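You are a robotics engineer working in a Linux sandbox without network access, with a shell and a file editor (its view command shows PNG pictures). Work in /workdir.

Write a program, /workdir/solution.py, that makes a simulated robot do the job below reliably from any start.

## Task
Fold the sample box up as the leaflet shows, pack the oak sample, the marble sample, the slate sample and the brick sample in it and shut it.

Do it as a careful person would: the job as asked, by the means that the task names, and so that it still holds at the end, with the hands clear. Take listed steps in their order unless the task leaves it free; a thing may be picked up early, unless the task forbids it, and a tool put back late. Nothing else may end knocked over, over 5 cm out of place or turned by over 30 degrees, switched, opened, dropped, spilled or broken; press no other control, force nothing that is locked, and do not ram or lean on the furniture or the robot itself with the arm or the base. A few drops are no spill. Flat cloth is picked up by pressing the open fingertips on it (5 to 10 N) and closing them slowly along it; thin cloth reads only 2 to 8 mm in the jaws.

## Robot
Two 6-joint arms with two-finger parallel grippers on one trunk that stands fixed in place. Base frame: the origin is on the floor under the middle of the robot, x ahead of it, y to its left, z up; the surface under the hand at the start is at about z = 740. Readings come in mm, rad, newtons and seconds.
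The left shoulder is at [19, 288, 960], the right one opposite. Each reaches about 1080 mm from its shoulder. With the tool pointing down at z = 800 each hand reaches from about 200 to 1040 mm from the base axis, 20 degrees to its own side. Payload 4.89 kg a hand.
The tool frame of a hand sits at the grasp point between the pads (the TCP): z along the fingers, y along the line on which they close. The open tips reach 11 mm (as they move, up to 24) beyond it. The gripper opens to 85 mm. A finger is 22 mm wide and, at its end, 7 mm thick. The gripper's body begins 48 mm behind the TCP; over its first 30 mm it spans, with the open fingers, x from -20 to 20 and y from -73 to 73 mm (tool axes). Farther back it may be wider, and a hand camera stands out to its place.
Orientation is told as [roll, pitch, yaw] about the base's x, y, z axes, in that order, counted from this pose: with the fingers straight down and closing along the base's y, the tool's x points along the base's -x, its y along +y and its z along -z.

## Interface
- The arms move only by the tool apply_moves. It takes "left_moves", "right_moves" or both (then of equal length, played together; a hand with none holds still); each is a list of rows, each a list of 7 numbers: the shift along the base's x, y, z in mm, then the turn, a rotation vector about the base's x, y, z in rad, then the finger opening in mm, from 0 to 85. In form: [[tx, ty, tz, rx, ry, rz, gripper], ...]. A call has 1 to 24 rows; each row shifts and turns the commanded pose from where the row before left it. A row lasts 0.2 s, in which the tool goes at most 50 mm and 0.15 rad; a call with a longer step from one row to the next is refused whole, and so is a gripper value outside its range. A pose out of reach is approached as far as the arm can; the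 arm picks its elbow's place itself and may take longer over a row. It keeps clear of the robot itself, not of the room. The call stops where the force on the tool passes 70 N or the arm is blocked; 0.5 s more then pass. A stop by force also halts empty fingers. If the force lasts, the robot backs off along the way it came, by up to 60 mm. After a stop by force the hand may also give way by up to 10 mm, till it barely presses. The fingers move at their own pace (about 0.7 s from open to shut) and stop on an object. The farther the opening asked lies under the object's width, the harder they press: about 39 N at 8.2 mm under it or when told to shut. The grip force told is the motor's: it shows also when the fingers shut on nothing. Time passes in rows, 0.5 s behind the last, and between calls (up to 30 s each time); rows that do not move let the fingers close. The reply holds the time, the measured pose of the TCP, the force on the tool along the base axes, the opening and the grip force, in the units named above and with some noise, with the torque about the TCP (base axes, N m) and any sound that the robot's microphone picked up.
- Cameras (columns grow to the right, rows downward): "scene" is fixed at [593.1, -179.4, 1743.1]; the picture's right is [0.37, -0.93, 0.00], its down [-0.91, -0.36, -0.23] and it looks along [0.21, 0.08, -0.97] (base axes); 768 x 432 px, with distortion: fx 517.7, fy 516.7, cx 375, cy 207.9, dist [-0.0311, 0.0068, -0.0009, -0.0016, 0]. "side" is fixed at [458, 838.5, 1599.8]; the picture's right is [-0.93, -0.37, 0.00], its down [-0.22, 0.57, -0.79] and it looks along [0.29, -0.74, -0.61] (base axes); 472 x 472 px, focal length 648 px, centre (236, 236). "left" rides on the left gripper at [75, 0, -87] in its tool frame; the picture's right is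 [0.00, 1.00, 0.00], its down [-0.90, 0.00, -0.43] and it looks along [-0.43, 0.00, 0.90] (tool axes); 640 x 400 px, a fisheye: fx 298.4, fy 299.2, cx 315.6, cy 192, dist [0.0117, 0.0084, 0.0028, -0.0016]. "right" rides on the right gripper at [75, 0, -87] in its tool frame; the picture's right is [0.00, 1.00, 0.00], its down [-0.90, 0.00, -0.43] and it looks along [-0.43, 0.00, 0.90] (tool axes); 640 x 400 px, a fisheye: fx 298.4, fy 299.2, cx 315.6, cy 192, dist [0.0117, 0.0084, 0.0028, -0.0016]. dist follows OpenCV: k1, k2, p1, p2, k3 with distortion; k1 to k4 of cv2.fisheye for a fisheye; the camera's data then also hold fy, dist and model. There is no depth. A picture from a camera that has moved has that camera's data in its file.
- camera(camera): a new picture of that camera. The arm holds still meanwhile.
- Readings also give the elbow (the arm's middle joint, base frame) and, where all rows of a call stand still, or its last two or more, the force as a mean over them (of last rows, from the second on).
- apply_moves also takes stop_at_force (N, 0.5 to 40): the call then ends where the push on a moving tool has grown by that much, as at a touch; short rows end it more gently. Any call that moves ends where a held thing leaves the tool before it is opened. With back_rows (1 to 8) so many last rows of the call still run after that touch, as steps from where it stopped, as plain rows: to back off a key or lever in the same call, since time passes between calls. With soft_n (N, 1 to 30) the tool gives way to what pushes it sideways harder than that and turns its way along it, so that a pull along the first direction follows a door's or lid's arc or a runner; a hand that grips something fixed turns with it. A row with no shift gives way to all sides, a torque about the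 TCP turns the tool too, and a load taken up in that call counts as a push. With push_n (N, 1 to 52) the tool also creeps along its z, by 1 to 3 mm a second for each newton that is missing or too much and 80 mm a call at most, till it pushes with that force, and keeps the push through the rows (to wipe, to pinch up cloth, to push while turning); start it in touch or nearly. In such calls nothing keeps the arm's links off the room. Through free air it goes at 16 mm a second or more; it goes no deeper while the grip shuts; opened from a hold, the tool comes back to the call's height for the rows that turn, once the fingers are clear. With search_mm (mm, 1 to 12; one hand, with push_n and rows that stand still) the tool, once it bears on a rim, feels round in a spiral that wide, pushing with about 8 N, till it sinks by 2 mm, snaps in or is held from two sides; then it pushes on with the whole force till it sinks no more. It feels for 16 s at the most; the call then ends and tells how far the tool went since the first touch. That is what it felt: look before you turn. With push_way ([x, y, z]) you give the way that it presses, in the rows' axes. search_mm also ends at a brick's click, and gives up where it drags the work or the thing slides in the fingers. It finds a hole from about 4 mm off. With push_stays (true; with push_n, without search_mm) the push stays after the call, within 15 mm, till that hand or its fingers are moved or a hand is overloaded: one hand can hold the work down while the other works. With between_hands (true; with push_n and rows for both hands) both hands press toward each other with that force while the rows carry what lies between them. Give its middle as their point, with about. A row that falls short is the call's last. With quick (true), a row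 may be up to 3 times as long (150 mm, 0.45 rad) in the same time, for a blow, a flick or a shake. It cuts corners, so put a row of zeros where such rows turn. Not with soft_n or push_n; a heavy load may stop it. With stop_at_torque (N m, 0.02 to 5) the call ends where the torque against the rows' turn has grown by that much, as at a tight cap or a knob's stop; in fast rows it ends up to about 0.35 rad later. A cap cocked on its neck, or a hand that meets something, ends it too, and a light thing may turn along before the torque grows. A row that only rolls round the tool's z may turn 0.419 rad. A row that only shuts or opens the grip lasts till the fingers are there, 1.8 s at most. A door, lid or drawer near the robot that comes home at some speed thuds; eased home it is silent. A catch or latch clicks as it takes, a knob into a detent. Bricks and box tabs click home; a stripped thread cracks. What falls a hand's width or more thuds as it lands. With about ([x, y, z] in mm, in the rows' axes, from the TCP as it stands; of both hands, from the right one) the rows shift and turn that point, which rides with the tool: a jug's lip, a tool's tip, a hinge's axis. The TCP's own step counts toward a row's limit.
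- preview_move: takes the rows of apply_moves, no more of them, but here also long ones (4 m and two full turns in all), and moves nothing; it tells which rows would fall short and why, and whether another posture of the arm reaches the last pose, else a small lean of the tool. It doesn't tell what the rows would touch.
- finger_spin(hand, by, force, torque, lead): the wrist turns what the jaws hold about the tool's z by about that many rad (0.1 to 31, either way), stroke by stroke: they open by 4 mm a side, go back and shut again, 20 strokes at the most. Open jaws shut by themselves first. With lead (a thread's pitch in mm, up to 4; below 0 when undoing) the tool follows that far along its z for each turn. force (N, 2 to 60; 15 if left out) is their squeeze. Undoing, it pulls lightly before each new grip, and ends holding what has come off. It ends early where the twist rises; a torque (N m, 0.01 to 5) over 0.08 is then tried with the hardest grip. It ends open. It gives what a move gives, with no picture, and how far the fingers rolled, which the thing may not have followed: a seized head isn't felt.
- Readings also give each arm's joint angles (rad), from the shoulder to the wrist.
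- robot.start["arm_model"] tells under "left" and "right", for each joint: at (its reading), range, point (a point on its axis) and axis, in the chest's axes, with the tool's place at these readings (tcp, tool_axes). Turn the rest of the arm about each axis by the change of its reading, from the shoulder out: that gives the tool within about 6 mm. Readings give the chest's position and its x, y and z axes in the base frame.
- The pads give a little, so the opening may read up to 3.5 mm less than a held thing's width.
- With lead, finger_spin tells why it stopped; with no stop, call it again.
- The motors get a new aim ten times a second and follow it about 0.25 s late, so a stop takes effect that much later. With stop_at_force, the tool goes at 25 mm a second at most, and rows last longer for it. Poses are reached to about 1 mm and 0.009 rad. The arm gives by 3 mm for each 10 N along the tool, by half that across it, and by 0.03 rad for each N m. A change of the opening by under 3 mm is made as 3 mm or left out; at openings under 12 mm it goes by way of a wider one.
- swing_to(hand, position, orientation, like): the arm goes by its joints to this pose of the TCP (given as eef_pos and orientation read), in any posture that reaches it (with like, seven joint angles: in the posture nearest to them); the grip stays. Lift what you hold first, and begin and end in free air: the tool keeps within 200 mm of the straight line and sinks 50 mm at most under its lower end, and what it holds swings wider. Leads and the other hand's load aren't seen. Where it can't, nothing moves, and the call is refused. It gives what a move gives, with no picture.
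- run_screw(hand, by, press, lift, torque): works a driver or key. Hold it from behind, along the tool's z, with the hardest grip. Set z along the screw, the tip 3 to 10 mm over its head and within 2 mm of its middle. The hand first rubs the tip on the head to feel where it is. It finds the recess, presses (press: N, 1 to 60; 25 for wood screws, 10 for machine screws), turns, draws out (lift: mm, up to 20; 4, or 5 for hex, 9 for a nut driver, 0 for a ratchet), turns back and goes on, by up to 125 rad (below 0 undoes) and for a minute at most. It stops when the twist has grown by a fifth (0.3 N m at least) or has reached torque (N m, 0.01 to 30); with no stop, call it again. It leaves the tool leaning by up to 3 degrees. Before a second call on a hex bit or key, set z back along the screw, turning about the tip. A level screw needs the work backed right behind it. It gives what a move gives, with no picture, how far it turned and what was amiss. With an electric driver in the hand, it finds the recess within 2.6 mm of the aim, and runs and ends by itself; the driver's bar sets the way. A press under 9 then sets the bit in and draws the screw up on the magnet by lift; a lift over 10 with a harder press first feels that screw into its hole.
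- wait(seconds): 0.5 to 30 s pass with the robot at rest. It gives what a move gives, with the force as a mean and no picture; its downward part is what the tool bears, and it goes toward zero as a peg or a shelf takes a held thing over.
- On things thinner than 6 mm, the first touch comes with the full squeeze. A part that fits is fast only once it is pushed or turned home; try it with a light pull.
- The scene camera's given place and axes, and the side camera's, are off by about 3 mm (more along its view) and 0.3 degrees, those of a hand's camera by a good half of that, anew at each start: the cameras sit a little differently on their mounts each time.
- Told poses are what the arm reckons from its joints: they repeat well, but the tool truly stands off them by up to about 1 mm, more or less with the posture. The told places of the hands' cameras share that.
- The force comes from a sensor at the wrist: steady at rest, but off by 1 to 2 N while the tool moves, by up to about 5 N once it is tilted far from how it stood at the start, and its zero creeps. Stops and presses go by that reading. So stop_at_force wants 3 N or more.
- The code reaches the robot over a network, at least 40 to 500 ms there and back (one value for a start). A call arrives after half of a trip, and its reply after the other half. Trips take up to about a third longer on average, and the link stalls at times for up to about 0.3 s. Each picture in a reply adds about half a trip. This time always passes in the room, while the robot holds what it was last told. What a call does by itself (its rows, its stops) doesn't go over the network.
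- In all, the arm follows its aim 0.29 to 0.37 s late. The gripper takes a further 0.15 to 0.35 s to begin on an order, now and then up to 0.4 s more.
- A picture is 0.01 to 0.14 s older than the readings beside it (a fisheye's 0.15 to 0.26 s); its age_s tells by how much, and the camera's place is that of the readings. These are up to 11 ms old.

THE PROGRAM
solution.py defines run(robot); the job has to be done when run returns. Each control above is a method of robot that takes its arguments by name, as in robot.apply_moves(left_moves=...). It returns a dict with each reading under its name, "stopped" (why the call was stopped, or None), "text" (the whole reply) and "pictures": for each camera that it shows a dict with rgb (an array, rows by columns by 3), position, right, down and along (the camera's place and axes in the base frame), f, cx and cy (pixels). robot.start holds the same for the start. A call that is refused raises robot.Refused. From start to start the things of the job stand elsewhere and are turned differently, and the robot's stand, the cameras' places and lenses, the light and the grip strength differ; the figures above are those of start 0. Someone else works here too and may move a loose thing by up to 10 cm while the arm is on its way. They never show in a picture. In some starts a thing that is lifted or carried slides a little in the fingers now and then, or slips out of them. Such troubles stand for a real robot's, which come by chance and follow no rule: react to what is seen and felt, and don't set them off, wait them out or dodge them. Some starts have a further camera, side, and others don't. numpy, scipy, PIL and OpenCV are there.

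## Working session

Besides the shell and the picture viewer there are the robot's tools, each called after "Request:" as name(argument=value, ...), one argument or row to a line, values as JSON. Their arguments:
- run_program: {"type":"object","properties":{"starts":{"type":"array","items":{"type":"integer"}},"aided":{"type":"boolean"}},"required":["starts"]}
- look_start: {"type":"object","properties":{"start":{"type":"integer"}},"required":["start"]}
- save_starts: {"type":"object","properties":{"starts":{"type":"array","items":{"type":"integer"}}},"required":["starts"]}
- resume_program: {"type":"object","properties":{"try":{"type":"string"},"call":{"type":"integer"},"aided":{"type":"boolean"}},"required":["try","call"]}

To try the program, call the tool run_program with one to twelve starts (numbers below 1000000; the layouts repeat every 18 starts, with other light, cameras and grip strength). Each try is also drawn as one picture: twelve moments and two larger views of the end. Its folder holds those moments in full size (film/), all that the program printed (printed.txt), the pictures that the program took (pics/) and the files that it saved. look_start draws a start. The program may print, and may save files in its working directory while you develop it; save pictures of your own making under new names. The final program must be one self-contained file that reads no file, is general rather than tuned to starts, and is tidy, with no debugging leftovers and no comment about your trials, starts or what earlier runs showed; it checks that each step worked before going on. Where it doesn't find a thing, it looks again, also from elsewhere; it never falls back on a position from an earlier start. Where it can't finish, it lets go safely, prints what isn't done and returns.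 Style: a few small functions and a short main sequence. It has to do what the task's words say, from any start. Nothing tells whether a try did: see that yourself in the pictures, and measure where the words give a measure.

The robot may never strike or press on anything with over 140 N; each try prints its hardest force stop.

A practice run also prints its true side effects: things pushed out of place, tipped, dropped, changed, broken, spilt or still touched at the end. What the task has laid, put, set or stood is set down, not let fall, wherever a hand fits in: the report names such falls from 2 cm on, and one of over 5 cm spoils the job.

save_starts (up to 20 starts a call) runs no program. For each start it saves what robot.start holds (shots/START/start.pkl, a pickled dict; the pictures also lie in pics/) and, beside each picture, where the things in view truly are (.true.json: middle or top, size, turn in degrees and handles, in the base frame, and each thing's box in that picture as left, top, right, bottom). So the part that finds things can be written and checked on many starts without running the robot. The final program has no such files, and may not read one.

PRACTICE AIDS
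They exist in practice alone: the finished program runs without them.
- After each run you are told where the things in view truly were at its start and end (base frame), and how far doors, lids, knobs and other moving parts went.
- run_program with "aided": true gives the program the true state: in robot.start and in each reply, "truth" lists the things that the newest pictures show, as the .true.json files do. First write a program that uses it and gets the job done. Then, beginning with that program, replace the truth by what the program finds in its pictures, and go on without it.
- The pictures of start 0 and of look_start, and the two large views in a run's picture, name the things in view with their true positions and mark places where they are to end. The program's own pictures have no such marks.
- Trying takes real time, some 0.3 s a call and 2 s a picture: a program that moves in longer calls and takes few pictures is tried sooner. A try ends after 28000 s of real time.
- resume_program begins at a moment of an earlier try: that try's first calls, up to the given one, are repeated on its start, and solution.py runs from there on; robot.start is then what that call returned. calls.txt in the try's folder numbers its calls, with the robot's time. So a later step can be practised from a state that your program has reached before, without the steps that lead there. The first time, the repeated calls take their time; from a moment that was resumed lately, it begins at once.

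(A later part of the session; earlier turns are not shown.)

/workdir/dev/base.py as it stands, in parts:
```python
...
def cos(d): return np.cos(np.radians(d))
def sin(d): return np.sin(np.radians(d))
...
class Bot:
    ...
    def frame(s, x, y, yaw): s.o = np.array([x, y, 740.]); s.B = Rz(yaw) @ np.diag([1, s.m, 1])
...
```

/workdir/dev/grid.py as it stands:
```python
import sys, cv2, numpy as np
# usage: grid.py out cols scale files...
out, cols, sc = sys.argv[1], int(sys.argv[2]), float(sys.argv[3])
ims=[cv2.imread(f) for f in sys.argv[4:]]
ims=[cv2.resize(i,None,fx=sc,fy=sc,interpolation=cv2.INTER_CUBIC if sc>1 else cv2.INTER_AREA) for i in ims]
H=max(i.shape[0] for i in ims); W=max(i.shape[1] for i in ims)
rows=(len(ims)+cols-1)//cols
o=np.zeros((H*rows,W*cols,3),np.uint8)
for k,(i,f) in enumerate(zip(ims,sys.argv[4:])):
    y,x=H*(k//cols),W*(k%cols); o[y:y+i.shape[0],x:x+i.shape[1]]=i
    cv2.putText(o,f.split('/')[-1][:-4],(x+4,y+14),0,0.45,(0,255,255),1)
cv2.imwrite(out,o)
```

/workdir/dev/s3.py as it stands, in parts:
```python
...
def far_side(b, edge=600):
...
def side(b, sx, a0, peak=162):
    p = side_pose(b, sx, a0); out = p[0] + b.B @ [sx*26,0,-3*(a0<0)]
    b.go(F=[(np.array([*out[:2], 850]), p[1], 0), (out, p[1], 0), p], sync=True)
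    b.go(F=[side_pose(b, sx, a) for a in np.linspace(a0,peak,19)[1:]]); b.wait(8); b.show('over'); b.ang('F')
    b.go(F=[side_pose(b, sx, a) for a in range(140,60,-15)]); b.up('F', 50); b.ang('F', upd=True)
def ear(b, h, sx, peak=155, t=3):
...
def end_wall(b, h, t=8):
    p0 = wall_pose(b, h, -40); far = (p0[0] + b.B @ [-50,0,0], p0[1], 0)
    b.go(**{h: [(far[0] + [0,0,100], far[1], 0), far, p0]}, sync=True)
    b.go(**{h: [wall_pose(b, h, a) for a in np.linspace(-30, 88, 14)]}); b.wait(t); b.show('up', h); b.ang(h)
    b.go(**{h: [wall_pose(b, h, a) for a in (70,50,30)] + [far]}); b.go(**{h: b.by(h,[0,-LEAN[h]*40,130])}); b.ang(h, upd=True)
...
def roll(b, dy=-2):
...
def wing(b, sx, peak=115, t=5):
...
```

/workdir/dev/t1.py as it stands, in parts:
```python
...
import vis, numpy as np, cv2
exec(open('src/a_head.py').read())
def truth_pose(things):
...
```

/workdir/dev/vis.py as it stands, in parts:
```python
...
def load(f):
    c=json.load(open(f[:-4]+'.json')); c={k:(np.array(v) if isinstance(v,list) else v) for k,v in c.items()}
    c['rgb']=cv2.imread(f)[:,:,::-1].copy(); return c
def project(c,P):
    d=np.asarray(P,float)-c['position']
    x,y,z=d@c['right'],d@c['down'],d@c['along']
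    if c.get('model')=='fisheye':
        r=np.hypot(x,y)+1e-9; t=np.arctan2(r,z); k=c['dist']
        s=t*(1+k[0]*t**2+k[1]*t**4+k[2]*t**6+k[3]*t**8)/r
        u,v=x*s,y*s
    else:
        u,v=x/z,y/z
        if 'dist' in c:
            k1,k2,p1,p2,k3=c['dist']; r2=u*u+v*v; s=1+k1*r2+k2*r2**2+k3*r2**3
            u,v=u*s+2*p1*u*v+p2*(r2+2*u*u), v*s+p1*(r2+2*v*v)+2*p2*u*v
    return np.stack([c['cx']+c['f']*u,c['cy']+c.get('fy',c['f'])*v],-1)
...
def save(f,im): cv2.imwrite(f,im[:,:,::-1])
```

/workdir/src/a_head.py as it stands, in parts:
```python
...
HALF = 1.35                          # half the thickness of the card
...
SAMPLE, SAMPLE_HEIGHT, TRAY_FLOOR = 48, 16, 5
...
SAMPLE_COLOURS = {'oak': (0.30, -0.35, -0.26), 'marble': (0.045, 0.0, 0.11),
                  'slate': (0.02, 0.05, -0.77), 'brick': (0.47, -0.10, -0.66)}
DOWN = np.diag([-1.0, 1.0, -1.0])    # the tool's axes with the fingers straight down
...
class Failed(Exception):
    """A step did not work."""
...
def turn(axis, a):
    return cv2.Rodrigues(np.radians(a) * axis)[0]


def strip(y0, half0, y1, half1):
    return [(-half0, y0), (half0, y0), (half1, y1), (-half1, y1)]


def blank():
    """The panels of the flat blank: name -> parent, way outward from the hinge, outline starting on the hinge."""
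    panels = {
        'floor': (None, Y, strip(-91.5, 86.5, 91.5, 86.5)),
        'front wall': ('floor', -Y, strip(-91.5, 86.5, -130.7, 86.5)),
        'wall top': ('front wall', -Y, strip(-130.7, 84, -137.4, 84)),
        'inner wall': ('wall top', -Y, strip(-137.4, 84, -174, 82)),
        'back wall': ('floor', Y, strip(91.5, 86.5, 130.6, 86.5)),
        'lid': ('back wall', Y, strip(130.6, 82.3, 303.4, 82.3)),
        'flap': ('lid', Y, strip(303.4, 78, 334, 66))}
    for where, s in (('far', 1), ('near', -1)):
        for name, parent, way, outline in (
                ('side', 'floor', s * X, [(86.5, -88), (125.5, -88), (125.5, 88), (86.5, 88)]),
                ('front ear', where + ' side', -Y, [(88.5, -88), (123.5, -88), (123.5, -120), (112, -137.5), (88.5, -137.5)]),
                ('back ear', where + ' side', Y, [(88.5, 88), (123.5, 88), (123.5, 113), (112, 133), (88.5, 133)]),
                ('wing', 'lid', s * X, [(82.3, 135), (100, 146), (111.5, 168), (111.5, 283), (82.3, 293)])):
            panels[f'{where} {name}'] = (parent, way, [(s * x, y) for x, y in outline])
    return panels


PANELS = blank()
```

View /workdir/v/m.png

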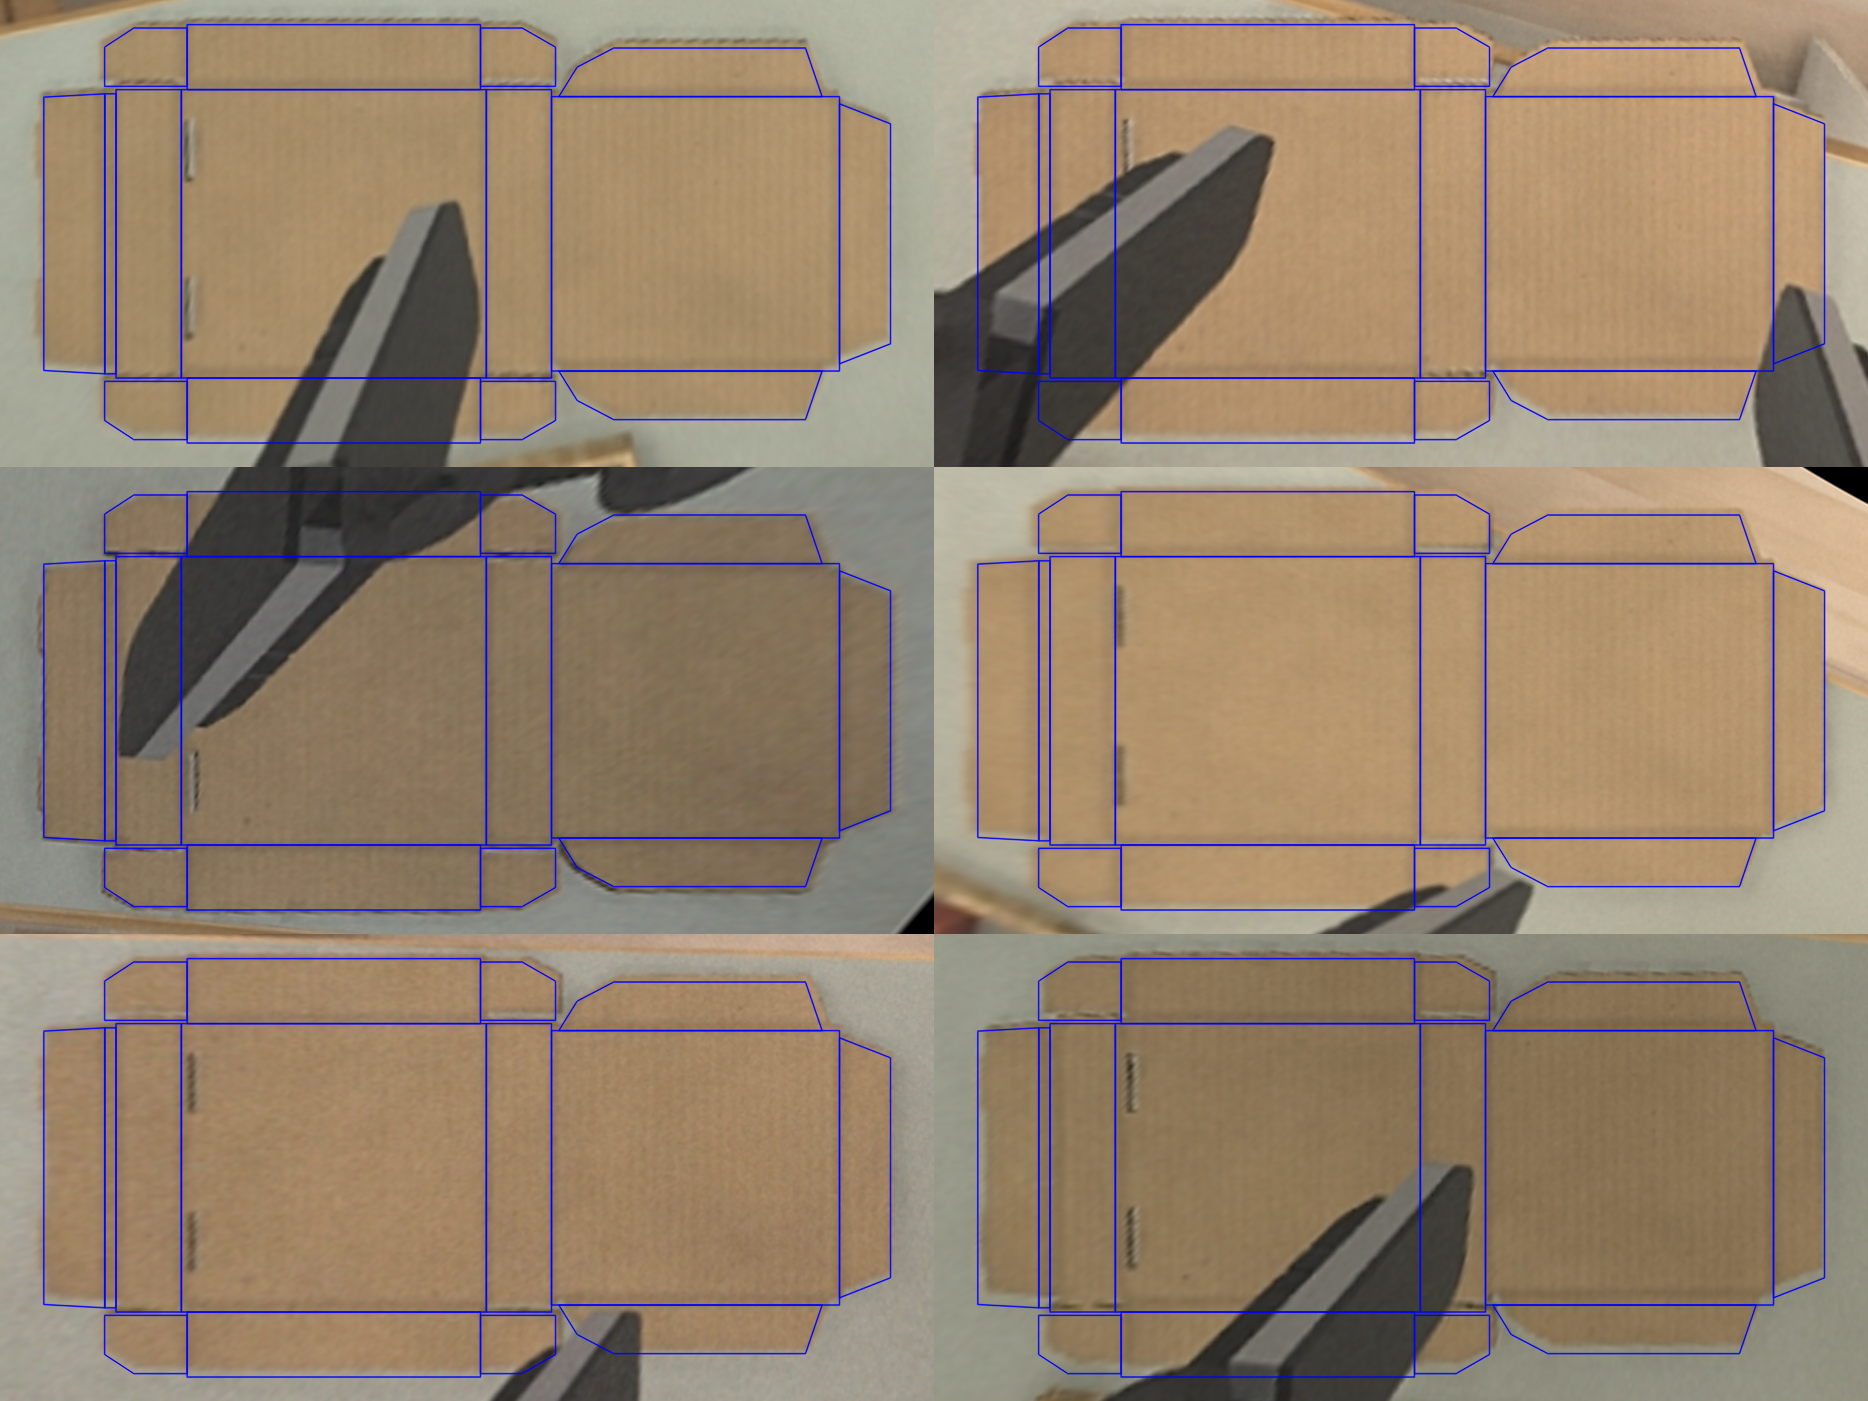

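```bash
cd /workdir && python3 - <<'E'
import pickle, numpy as np, json, glob, sys
sys.path.insert(0,'dev')
st=pickle.load(open('shots/0/start.pkl','rb'))
print(json.dumps(st['arm_model'],default=lambda a:np.array(a).tolist())[:3000])
from t1 import truth_pose
for s in range(18):
    th=sum([json.load(open(f))['things'] for f in glob.glob(f'shots/{s}/pics/*.true.json')],[])
    T={t['name']:t for t in th}
    print(s, truth_pose(th).round(1), [(n[:3],T[n+' sample']['centre'][:2]) for n in ('oak','marble','slate','brick') if n+' sample' in T], set(n for n in T if not n.startswith('sample box') and not n.endswith(' sample')))
E
```

```text
{"left": {"at": [0.30456, 0.27995, 0.0, 1.58685, 1.86698, 1.57062, 0.30456], "range": [[-2.96706, 2.96706], [-1.65806, 1.95477], [0.0, 0.0], [0.03491, 2.86234], [-1.15192, 4.76475], [-2.96706, 2.96706], [-3.05433, 3.05433]], "point": [[60.0, 420.0, 0.0], [18.6, 288.3, 0.0], [18.6, 288.3, 0.0], [169.9, 378.1, 408.5], [527.6, 265.7, 294.1], [489.5, 144.5, 294.1], [585.0, 114.5, 194.1]], "axis": [[0.0, 0.0, -1.0], [0.2998, 0.954, 0.0], [0.0, 0.0, 0.0], [0.2998, 0.954, 0.0], [-0.2998, -0.954, 0.0], [0.954, -0.2998, 0.0002], [-0.0001, 0.0002, 1.0]], "slides": [false, false, false, false, false, false, false], "tcp": [585.0, 114.5, 52.1], "tool_axes": [[-1.0, 0.0, -0.0001], [0.0, 1.0, -0.0002], [0.0001, -0.0002, -1.0]]}, "right": {"at": [-0.22951, 0.17959, 0.0, 1.54968, 1.72875, 1.57115, -0.23021], "range": [[-2.96706, 2.96706], [-1.65806, 1.95477], [0.0, 0.0], [0.03491, 2.86234], [-1.15192, 4.76475], [-2.96706, 2.96706], [-3.05433, 3.05433]], "point": [[60.0, -420.0, 0.0], [91.4, -285.6, 0.0], [91.4, -285.6, 0.0], [135.5, -430.5, 418.2], [512.5, -518.5, 356.3], [541.4, -394.9, 356.3], [638.7, -417.6, 256.2]], "axis": [[0.0, 0.0, 1.0], [0.2276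, 0.9738, 0.0], [0.0, 0.0, 0.0], [0.2276, 0.9738, 0.0], [-0.2276, -0.9738, 0.0], [-0.9738, 0.2276, 0.0005], [-0.0005, -0.0002, -1.0]], "slides": [false, false, false, false, false, false, false], "tcp": [638.6, -417.7, 114.2], "tool_axes": [[-1.0, -0.0006, 0.0005], [-0.0006, 1.0, -0.0002], [-0.0005, -0.0002, -1.0]]}}
0 [ 753.  -120.9  -12.1] [('oak', [950.0, -18.0]), ('mar', [950.0, -97.0]), ('sla', [949.0, -176.0]), ('bri', [948.0, -255.0])] set()
1 [745.   72.5  23.9] [('oak', [954.0, 191.0]), ('mar', [954.0, 112.0]), ('sla', [955.0, 33.0]), ('bri', [955.0, -46.0])] set()
2 [731.1 -86.2   1.5] [('oak', [958.0, 83.0]), ('mar', [958.0, 4.0]), ('sla', [958.0, -75.0]), ('bri', [958.0, -154.0])] set()
3 [731.6  85.1  15.8] [('oak', [954.0, 172.0]), ('mar', [953.0, 93.0]), ('sla', [951.0, 14.0]), ('bri', [949.0, -65.0])] set()
4 [767.1 -77.1   5.9] [('oak', [958.0, 84.0]), ('mar', [958.0, 5.0]), ('sla', [958.0, -74.0]), ('bri', [958.0, -153.0])] set()
5 [747.4  23.8  17.6] [('oak', [949.0, 164.0]), ('mar', [949.0, 85.0]), ('sla', [949.0, 6.0]), ('bri', [949.0, -73.0])] set()
6 [765.6  -4.2   6. ] [('oak', [1008.0, 133.0]), ('mar', [1008.0, 54.0]), ('sla', [1008.0, -25.0]), ('bri', [1008.0, -104.0])] set()
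7 [754.7 -22.4  14.7] [('oak', [958.0, 83.0]), ('mar', [958.0, 4.0]), ('sla', [958.0, -75.0]), ('bri', [958.0, -154.0])] set()
8 [757.1 -14.1  20. ] [('oak', [948.0, 86.0]), ('mar', [950.0, 7.0]), ('sla', [953.0, -72.0]), ('bri', [955.0, -151.0])] set()
9 [784.1 -67.2  23.9] [('oak', [1008.0, 133.0]), ('mar', [1008.0, 54.0]), ('sla', [1008.0, -25.0]), ('bri', [1008.0, -104.0])] set()
10 [ 7.787e+02 -6.380e+01 -6.000e-01] [('oak', [958.0, 133.0]), ('mar', [958.0, 54.0]), ('sla', [958.0, -25.0]), ('bri', [958.0, -104.0])] set()
11 [794.5 -59.7  19.3] [('oak', [989.0, -160.0]), ('mar', [990.0, -81.0]), ('sla', [990.0, -2.0]), ('bri', [991.0, 77.0])] set()
12 [776.2 -39.1  16.3] [('oak', [1008.0, 134.0]), ('mar', [1008.0, 55.0]), ('sla', [1008.0, -24.0]), ('bri', [1008.0, -103.0])] set()
13 [796.4 -89.3  15.4] [('oak', [1008.0, 34.0]), ('mar', [1008.0, -45.0]), ('sla', [1008.0, -124.0]), ('bri', [1008.0, -203.0])] set()
14 [ 736.  -138.5 -175.2] [('oak', [958.0, 83.0]), ('mar', [958.0, 4.0]), ('sla', [958.0, -75.0]), ('bri', [958.0, -154.0])] set()
15 [ 729.  -145.6  -12.3] [('oak', [954.0, 41.0]), ('mar', [953.0, -38.0]), ('sla', [952.0, -117.0]), ('bri', [951.0, -196.0])] set()
16 [ 763.5 -157.5   -4.8] [('oak', [958.0, -16.0]), ('mar', [958.0, -95.0]), ('sla', [958.0, -174.0]), ('bri', [958.0, -253.0])] set()
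17 [ 737.8 -108.7   11.5] [('oak', [958.0, -16.0]), ('mar', [958.0, -95.0]), ('sla', [958.0, -174.0]), ('bri', [958.0, -253.0])] set()
```

```bash
cd /workdir && cat > dev/reach.py <<'E'
import numpy as np
def margin(side, p, R):
    """817 less the shoulder-wrist distance; side +1 left"""
    W = p - 242*R[:,2] - [60, side*420, 960]
    rho = np.hypot(W[0], W[1]); phi = np.arctan2(W[1], W[0]) + side*np.arcsin(134/rho)
    u = np.array([np.cos(phi), np.sin(phi), 0]); n = np.array([-u[1], u[0], 0])
    a = np.cross(n, R[:,2]); s5 = np.linalg.norm(a); a /= s5
    a = -a
    P = W - 100*a
    return 816.8 - np.hypot(P@u, P[2]), s5
if __name__=='__main__':
    R0=np.diag([-1.,1,-1])
    print(margin(1,np.array([585,114.5,1012]),R0), 817-np.hypot(492.4,294.1), margin(-1,np.array([638.6,-417.7,1074.2]),R0))
E
python3 dev/reach.py
cat > dev/t2.py <<'E'
import sys; sys.path.insert(0,'dev')
from reach import margin
exec(open('dev/base.py').read()); exec(open('dev/s3.py').read())
class Dry(Bot):
    def __init__(s): s.m=1; s.name={'F':'right','K':'left'}; s.cmd={h:(np.array([600,0,1000.]),R0,0) for h in 'FK'}; s.T={'back wall':{'now':40},'lid':{'now':0}}; s.w={}
    def go(s, step=0, turn=0, sync=0, **kw):
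        for h in 'FK':
            if h in kw:
                for p in (kw[h] if isinstance(kw[h],list) else [kw[h]]):
                    s.cmd[h]=p; m=margin(1 if h=='K' else -1,p[0],p[1])[0]; s.w[h]=min(s.w.get(h,999),m)
    def show(s,*a): pass
    def ang(s,*a,**k): pass
    def wait(s,*a): pass
    def cam(s,*a): pass
    def hold(s,*a): pass
steps={'far':lambda b:far_side(b,b.o[0]-48),'side+':lambda b:side(b,1,28),'side-':lambda b:side(b,-1,-34),'earF+':lambda b:ear(b,'F',1),'end':lambda b:end_wall(b,'F'),'crease':crease,'roll':roll,'holdF':hold_front,'earK+':lambda b:ear(b,'K',1),'back':back_wall,'wing+':lambda b:wing(b,1),'wing-':lambda b:wing(b,-1),'flap':flap,'tw':tuck_wings,'tf':tuck_flap}
for n,f in steps.items():
    out=[]
    for x,y in ((650,-82),(698,-82),(698,-130),(698,-180),(698,-30)):
        b=Dry(); b.frame(x,y,0); f(b); out.append(' '.join(f'{h}{v:4.0f}' for h,v in sorted(b.w.items())))
    print(f'{n:7}', ' | '.join(f'{o:12}' for o in out))
E
python3 dev/t2.py
```

```text
(np.float64(243.26284283954226), np.float64(1.0)) 243.4561307101261 (np.float64(232.73590211740452), np.float64(1.0))
far     F  14 K 238  | F -31 K 196  | F -15 K 171  | F  -1 K 143  | F -50 K 219 
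side+   F  19        | F -27        | F -16        | F  -8        | F -41       
side-   F 408        | F 363        | F 383        | F 399        | F 338       
earF+   F 181        | F 134        | F 144        | F 151        | F 120       
end     F 510        | F 468        | F 483        | F 494        | F 448       
crease  F 285        | F 240        | F 257        | F 270        | F 220       
roll    F 287        | F 242        | F 258        | F 271        | F 221       
holdF   F 297        | F 251        | F 263        | F 271        | F 234       
earK+   K 123        | K  80        | K  58        | K  34        | K 100       
back    K 410        | K 378        | K 341        | K 301        | K 417       
wing+   K  65        | K  19        | K  20        | K  19        | K  14       
wing-   K 334        | K 288        | K 277        | K 262        | K 296       
flap    K 122        | K  86        | K  52        | K  16        | K 122       
tw      F 240 K   3  | F 214 K -39  | F 251 K -61  | F 287 K -85  | F 173 K -18 
tf      F 263 K 196  | F 220 K 157  | F 231 K 131  | F 239 K 102  | F 204 K 182 
```

```bash
cd /workdir && python3 - <<'E'
s=open('src/a_head.py').read()
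s=s.replace("strip(-137.4, 84, -174, 82)","strip(-137.4, 84, -175, 81)")
s+='''

class Table:
    """The height of the top, and its near edge: the line through (edge, 0) that is turned by yaw from y."""

    def __init__(self):
        self.z, self.edge, self.yaw = 740.0, 600.0, 0.0

    def depth(self, points):
        """How far behind the edge the points lie."""
        return (points[..., 0] - self.edge) * cos(self.yaw) + points[..., 1] * sin(self.yaw)

    def point(self, depth, y, height=0):
        return np.array([self.edge + (depth - y * sin(self.yaw)) / cos(self.yaw), y, self.z + height])


class Box:
    """Where the box lies, and how far each panel is folded."""

    def __init__(self, table):
        self.table = table
        self.place, self.mirror = np.zeros(3), 1     # x, y, yaw
        self.folds = dict.fromkeys(PANELS, 0.0)

    def at(self, place):
        other = Box(self.table)
        other.place, other.mirror, other.folds = np.array(place, float), self.mirror, dict(self.folds)
        return other

    @property
    def axes(self):
        return turn(Z, self.place[2]) * [1, self.mirror, 1]

    def world(self, points):
        return np.asarray(points) @ self.axes.T + [*self.place[:2], self.table.z]

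    def local(self, points):
        return (points - self.world([0, 0, 0])) @ self.axes

    def tip(self, point, lean, opening=0, offset=(0, 0, 0)):
        """As tool_pose, with the point and the lean given in the box frame."""
        position, axes, _ = tool_pose(self.world(point), self.axes @ lean, opening, offset)
        return position, axes * [1, self.mirror, 1], opening

    def solids(self):
        """The corners of each panel in the base frame."""
        frames = {None: (np.eye(3), HALF * Z)}
        for name, (parent, way, outline) in PANELS.items():
            axes, shift = frames[parent]
            hinge = np.array([*outline[0], 0])
            folded = axes @ turn(way[1] * X - way[0] * Y, self.folds[name])
            frames[name] = folded, shift + (axes - folded) @ hinge
            corners = np.array([(x, y, z) for x, y in outline for z in (-HALF, HALF)])
            yield self.world(corners @ folded.T + frames[name][1])


def tool_pose(point, lean, opening=0, offset=(0, 0, 0)):
    """The TCP's position, axes and opening that bring the fingertips' middle, plus offset in tool axes, to point."""
    axes = lean @ DOWN
    return point - axes @ (offset + finger_reach(opening) * Z), axes, opening


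def finger_reach(opening):
    """How far the fingertips stand beyond the TCP."""
    return np.sqrt(57.5 ** 2 - (opening / 2 - 5.7) ** 2) - 33
'''
open('src/a_head.py','w').write(s)
E
cat > src/b_see.py <<'E'


# ---------------------------------------------------------------- pictures

def project(cam, points):
    """The pixels at which a camera shows points of the base frame."""
    x, y, z = ((points - cam['position']) @ cam[axis] for axis in ('right', 'down', 'along'))
    if cam.get('model') == 'fisheye':
        radius = np.hypot(x, y) + 1e-9
        angle = np.arctan2(radius, z)
        scale = angle * np.polyval([*cam['dist'][::-1], 1], angle ** 2) / radius
        u, v = x * scale, y * scale
    else:
        k1, k2, p1, p2, k3 = cam.get('dist', np.zeros(5))
        x, y = x / z, y / z
        r2 = x * x + y * y
        scale = np.polyval([k3, k2, k1, 1], r2)
        u = x * scale + 2 * p1 * x * y + p2 * (r2 + 2 * x * x)
        v = y * scale + 2 * p2 * x * y + p1 * (r2 + 2 * y * y)
    return np.dstack([cam['cx'] + cam['f'] * u, cam['cy'] + cam.get('fy', cam['f']) * v]).astype(np.float32)


def grid(middle, yaw, half, step):
    """Points of a level plane; the first index runs along its x, the second along its y."""
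    x, y = (np.arange(-h, h + step / 2, step) for h in half)
    along_x, along_y, _ = turn(Z, yaw).T
    return middle + x[:, None, None] * along_x + y[None, :, None] * along_y


def colours_at(cam, points):
    """Log red/green, log blue/green and log green at a grid's points. What is out of view is black."""
    rgb = cv2.remap(cam['rgb'], project(cam, points), None, cv2.INTER_LINEAR)
    red, green, blue = cv2.split(np.log(rgb.astype(np.float32) + 4))
    return np.dstack([red - green, blue - green, green])


def table_colour(cam, table):
    """The colour of the bare table: the bright part of it that is least warm."""
    colours = colours_at(cam, grid(table.point(170, 0), table.yaw, (160, 500), 5)).reshape(-1, 3)
    colours = colours[colours[:, 2] > np.percentile(colours[:, 2], 97) - 0.7]
    warmth = colours[:, 0] - colours[:, 1]
    return np.median(colours[warmth < np.percentile(warmth, 15) + 0.1], axis=0)


def find_edge(cam, table):
    """Set the table's near edge to the line behind which its colour begins."""
    bare, lines = table_colour(cam, table), []
    for yaw in np.arange(-15, 15.1, 0.5):
        points = grid(np.array([table.edge, 0, table.z]), yaw, (180, 450), 2)
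        colours = colours_at(cam, points) - bare
        share = ((np.abs(colours[..., 0] - colours[..., 1]) < 0.14) & (colours[..., 2] > -0.6)).mean(axis=1)
        rise = np.convolve(share, [1, 1, 1, 0, -1, -1, -1], 'valid') / 3
        lines.append((rise.max(), table.edge + (2 * (rise.argmax() + 3) - 180) / cos(yaw), yaw))
    rise, edge, yaw = max(lines)
    if rise < 0.25:
        raise Failed("the table's edge is not to be seen")
    table.edge, table.yaw = edge, yaw


def card_map(cam, table, points):
    """+1 where a grid shows card, -1 where it shows table, 0 in the dark and off the table."""
    colours = colours_at(cam, points) - table_colour(cam, table)
    card = np.clip((colours[..., 0] - colours[..., 1] - 0.17) / 0.1, -1, 1)
    return (card * (colours[..., 2] > -0.9) * (table.depth(points) > 8)).astype(np.float32)


def silhouette(cam, box, points):
    """The part of a grid that the box hides from the camera."""
    mask = np.zeros(points.shape[:2], np.uint8)
    steps = np.array([points[0, 1], points[1, 0]]) - points[0, 0]
    to_cells = np.linalg.pinv(steps)
    for corners in box.solids():
        rays = corners - cam['position']
        on_plane = cam['position'] + rays * (points[0, 0, 2] - cam['position'][2]) / np.minimum(rays[:, 2:], -20)
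        cv2.fillConvexPoly(mask, cv2.convexHull(np.int32((on_plane - points[0, 0]) @ to_cells * 16)), 1, shift=4)
    return mask


def fit_box(cam, box, hinges=(), placed=False):
    """Fit the box's silhouette to a picture by the named hinges and, unless it is placed, by its place.

    Returns the fitted box and how well its outline parts card from table, 1 at best."""
    points = grid(box.world([0, 80, 0]), box.place[2] + 1.5, (230, 400), 0.7)
    card = card_map(cam, box.table, points)

    def changed(by):
        other = box.at(box.place + (0 if placed else by[-3:] * [1, 1, 0.3]))
        other.folds.update({name: box.folds[name] + change for name, change in zip(hinges, by)})
        return other

    def cost(by):
        mask = silhouette(cam, changed(by), points)
        return -cv2.mean(card, mask)[0] * cv2.countNonZero(mask)

    by = np.zeros(len(hinges) + (0 if placed else 3))
    for size in (8, -2):
        simplex = np.vstack([by, by + size * np.eye(len(by))])
        by = minimize(cost, by, method='Nelder-Mead', options=dict(initial_simplex=simplex, xatol=0.1, fatol=50)).x
    mask = silhouette(cam, changed(by), points)
    rim = cv2.morphologyEx(mask, cv2.MORPH_GRADIENT, np.ones((25, 25))) > 0
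    agreement = (card * (2.0 * mask - 1))[rim]
    return changed(by), agreement.sum() / max(np.abs(agreement).sum(), 3000)


def search_box(cam, box, mirrors):
    """Search the table for the box, turned any way. Returns as fit_box does."""
    step, half = 4, 360
    points = grid(box.table.point(200, 0), 0, (200 + half, 400 + half), step)
    card = card_map(cam, box.table, points) * (np.abs(points[..., 1]) < 560)
    fits = []
    for mirror in mirrors:
        matches = []
        for yaw in range(-90, 90, 3):
            trial = box.at([*box.table.point(80, 0)[:2], yaw])
            trial.mirror = mirror
            shape = silhouette(cam, trial, grid(trial.world([0, 0, 0]), 0, (half, half), step))
            _, score, _, (j, i) = cv2.minMaxLoc(cv2.matchTemplate(card, np.float32(shape), cv2.TM_CCORR))
            matches.append((score, [*points[i + half // step, j + half // step, :2], yaw]))
        fits.append(fit_box(cam, trial.at(max(matches)[1])))
    return max(fits, key=lambda fit: fit[1])


def match_sample(cam, table, name, middle, half, step):
    """Find a sample's square top, level with middle, by its four edges and its colour: score, place, yaw."""
    wanted = table_colour(cam, table) + SAMPLE_COLOURS[name]
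    side, across = round(SAMPLE / 2 / step), max(1, round(2 / step))
    matches = []
    for yaw in range(-45, 45, 3):
        points = grid(middle, yaw, half, step)
        colours = (colours_at(cam, points) - wanted).astype(np.float32) * np.float32([2.5, 2.5, 1])
        like = np.exp(-(cv2.GaussianBlur(colours, (0, 0), 1.5 / step) ** 2).sum(axis=2) / 0.2)
        score = cv2.blur(like, (2 * side - 1,) * 2) * (table.depth(points) > 0)
        for axis, window in ((0, (2 * side - 5, 1)), (1, (1, 2 * side - 5))):
            smooth = cv2.blur(colours, window)
            edge = np.linalg.norm(np.roll(smooth, across, axis) - np.roll(smooth, -across, axis), axis=2)
            score *= (np.roll(edge, side, axis) * np.roll(edge, -side, axis)) ** 0.25
        score = score[side:-side, side:-side]
        i, j = np.unravel_index(score.argmax(), score.shape)
        matches.append((score[i, j], points[i + side, j + side], yaw))
    return max(matches, key=lambda match: match[0])
E
cat > dev/t3.py <<'E'
import sys, json, pickle, glob, time; sys.path.insert(0,'dev')
from t1 import truth_pose
exec(open('src/a_head.py').read()+open('src/b_see.py').read())
np.set_printoptions(precision=1, suppress=True)
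for s in range(18):
    st=pickle.load(open(f'shots/{s}/start.pkl','rb')); cam=st['pictures']['scene']
    th=sum([json.load(open(f))['things'] for f in glob.glob(f'shots/{s}/pics/*.true.json')],[])
    T={t['name']:t for t in th}
    tp=truth_pose(th); tp[2]=(tp[2]+90)%180-90
    t0=time.time(); table=Table(); find_edge(cam,table); t1=time.time()
    b,q=search_box(cam,Box(table),(1,-1)); b2,q2=search_box(cam,Box(table),(-b.mirror,)); t2=time.time()
    out=f'{s} edge {table.edge:.0f} {table.yaw} m{b.mirror} err {b.place-tp} q {q:.2f} other {q2:.2f}'
    for n in SAMPLE_COLOURS:
        sc,p,yaw=match_sample(cam,table,n,table.point(250,0,21),(300,450),2); t=T[n+' sample']
        out+=f" {n[:2]} {sc:.2f} {(p[:2]-t['centre'][:2]-(b.place-tp)[:2]).round().astype(int)} {(yaw-t['yaw']+45)%90-45:.0f}"
    print(out, f't {t1-t0:.1f} {(t2-t1)/3:.1f} {(time.time()-t2)/4:.1f}')
E
python3 dev/t3.py
```

```text
0 edge 596 0.5 m1 err [-3.3  0.9  0.3] q 0.96 other 0.40 oa 0.42 [2 1] 0 ma 0.56 [-2  1] 1 sl 0.39 [-282 -285] 11 br 0.43 [4 2] 1 t 0.4 0.4 0.5
1 edge 608 0.0 m1 err [ 7.7 -3.6 -0. ] q 0.96 other 0.48 oa 0.48 [3 0] 0 ma 0.68 [-2  0] -2 sl 0.23 [3 7] 2 br 0.50 [3 1] 1 t 0.2 0.3 0.5
2 edge 602 0.0 m1 err [2.7 5.4 0. ] q 0.90 other 0.44 oa 0.47 [5 2] 0 ma 0.53 [1 1] 4 sl 0.37 [-337 -345] -1 br 0.39 [4 0] 1 t 0.3 0.3 0.5
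3 edge 596 0.0 m1 err [-2.  -6.8 -0.1] q 0.88 other 0.43 oa 0.34 [5 1] 1 ma 0.46 [1 1] -1 sl 0.26 [-281 -433] 3 br 0.32 [ 5 -1] -1 t 0.3 0.4 0.5
4 edge 602 0.0 m1 err [ 0.7 -3.4  0.1] q 0.94 other 0.41 oa 0.43 [ 3 -1] 0 ma 0.57 [ 0 -1] 1 sl 0.48 [-289  525] -4 br 0.49 [ 4 -2] -2 t 0.3 0.3 0.5
5 edge 612 0.0 m1 err [11.2 -1.1  0. ] q 0.91 other 0.45 oa 0.41 [3 1] 0 ma 0.51 [ 0 -1] 1 sl 0.31 [-332  412] -4 br 0.42 [2 0] 1 t 0.2 0.5 0.6
6 edge 654 0.0 m1 err [4.5 1.8 0.2] q 0.95 other 0.53 oa 0.37 [4 2] 3 ma 0.54 [1 1] 1 sl 0.31 [-310 -379] -1 br 0.47 [3 0] -2 t 0.3 0.4 0.5
7 edge 598 0.0 m1 err [-1.7  5.8  0.1] q 0.95 other 0.49 oa 0.41 [ 3 -1] 0 ma 0.49 [0 1] 1 sl 0.41 [-187 -432] 26 br 0.38 [4 1] 1 t 0.3 0.3 0.5
8 edge 602 0.0 m1 err [ 2.2 -0.2 -0. ] q 0.93 other 0.47 oa 0.50 [4 0] -2 ma 0.65 [0 0] -1 sl 0.39 [-198 -394] 15 br 0.39 [3 2] -1 t 0.2 0.3 0.5
9 edge 656 0.0 m1 err [5.4 5.2 0.1] q 0.96 other 0.47 oa 0.37 [4 0] 0 ma 0.47 [ 0 -1] 1 sl 0.28 [-334 -282] 5 br 0.43 [2 0] -2 t 0.3 0.4 0.5
10 edge 602 0.0 m1 err [ 2.5  0.9 -0.1] q 0.95 other 0.41 oa 0.42 [5 0] 0 ma 0.61 [-1 -1] 4 sl 0.24 [ 3 -6] 5 br 0.49 [ 3 -1] -2 t 0.2 0.4 0.5
11 edge 646 0.0 m1 err [-5.2 -1.6  0.1] q 0.92 other 0.48 oa 0.40 [-3  0] 1 ma 0.50 [-1  0] 2 sl 0.32 [-330 -381] -9 br 0.42 [-4 -1] -1 t 0.3 0.4 0.5
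12 edge 656 0.0 m1 err [ 7.3 -4.9  0. ] q 0.91 other 0.44 oa 0.36 [4 1] 0 ma 0.43 [2 0] 1 sl 0.53 [-261  463] -1 br 0.44 [5 0] -2 t 0.2 0.3 0.5
13 edge 652 -0.5 m1 err [ 1.   6.1 -0.4] q 0.95 other 0.49 oa 0.45 [ 3 -2] 0 ma 0.59 [-1 -3] 1 sl 0.30 [-325  410] 2 br 0.41 [1 0] -2 t 0.2 0.3 0.5
14 edge 606 0.0 m-1 err [5.7 1.7 0.1] q 0.84 other 0.41 oa 0.33 [ 2 -1] -3 ma 0.43 [-1 -1] -2 sl 0.20 [ 1 -2] 8 br 0.34 [3 1] 1 t 0.3 0.4 0.5
15 edge 604 0.0 m1 err [ 4.2  2.1 -0. ] q 0.93 other 0.45 oa 0.43 [ 4 -1] -2 ma 0.51 [ 349 -195] 35 sl 0.69 [-155 -390] 30 br 0.38 [ 3 -1] -1 t 0.3 0.4 0.5
16 edge 600 0.0 m1 err [-0.3  2.3 -0.2] q 0.96 other 0.42 oa 0.45 [ 3 -2] 0 ma 0.54 [-1 -3] 1 sl 0.34 [ 74 646] 14 br 0.40 [ 2 -2] -2 t 0.3 0.4 0.5
17 edge 602 0.0 m1 err [ 1.4  7.  -0.4] q 0.94 other 0.47 oa 0.48 [ 5 -1] 0 ma 0.59 [ 1 -2] 4 sl 0.28 [242 448] -31 br 0.46 [ 4 -3] -2 t 0.2 0.3 0.5
```

```bash
cd /workdir && cat > dev/t4.py <<'E'
import sys, json, pickle, glob, time; sys.path.insert(0,'dev')
import vis
exec(open('src/a_head.py').read()+open('src/b_see.py').read())
ims=[]
def view(cam,x,y):
    P=grid(np.array([x,y,761.]),0,(60,190),0.65)
    return cv2.remap(cam['rgb'],project(cam,P),None,cv2.INTER_CUBIC)
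for s in (0,1,3,6,10,11,14,15,16):
    st=pickle.load(open(f'shots/{s}/start.pkl','rb')); cam=st['pictures']['scene']
    T={t['name']:t for t in json.load(open(f'shots/{s}/pics/000_scene.true.json'))['things']}
    c=np.mean([T[n+' sample']['centre'] for n in SAMPLE_COLOURS],0); ims.append(view(cam,*c[:2]))
for f in ('204_right','214_right','224_right'): ims.append(view(vis.load(f'runs/024_start0/pics/{f}.png'),949,-136))
vis.save('v/m.png',np.vstack([np.hstack(ims[i:i+3]) for i in range(0,12,3)]))
E
python3 dev/t4.py; python3 dev/grid.py v/m2.png 3 1.2 shots/0/pics/000_side.png $(ls shots/{6,9,11,12,13}/pics/000_side.png 2>/dev/null | head -2)
```

```text
(no output)
```

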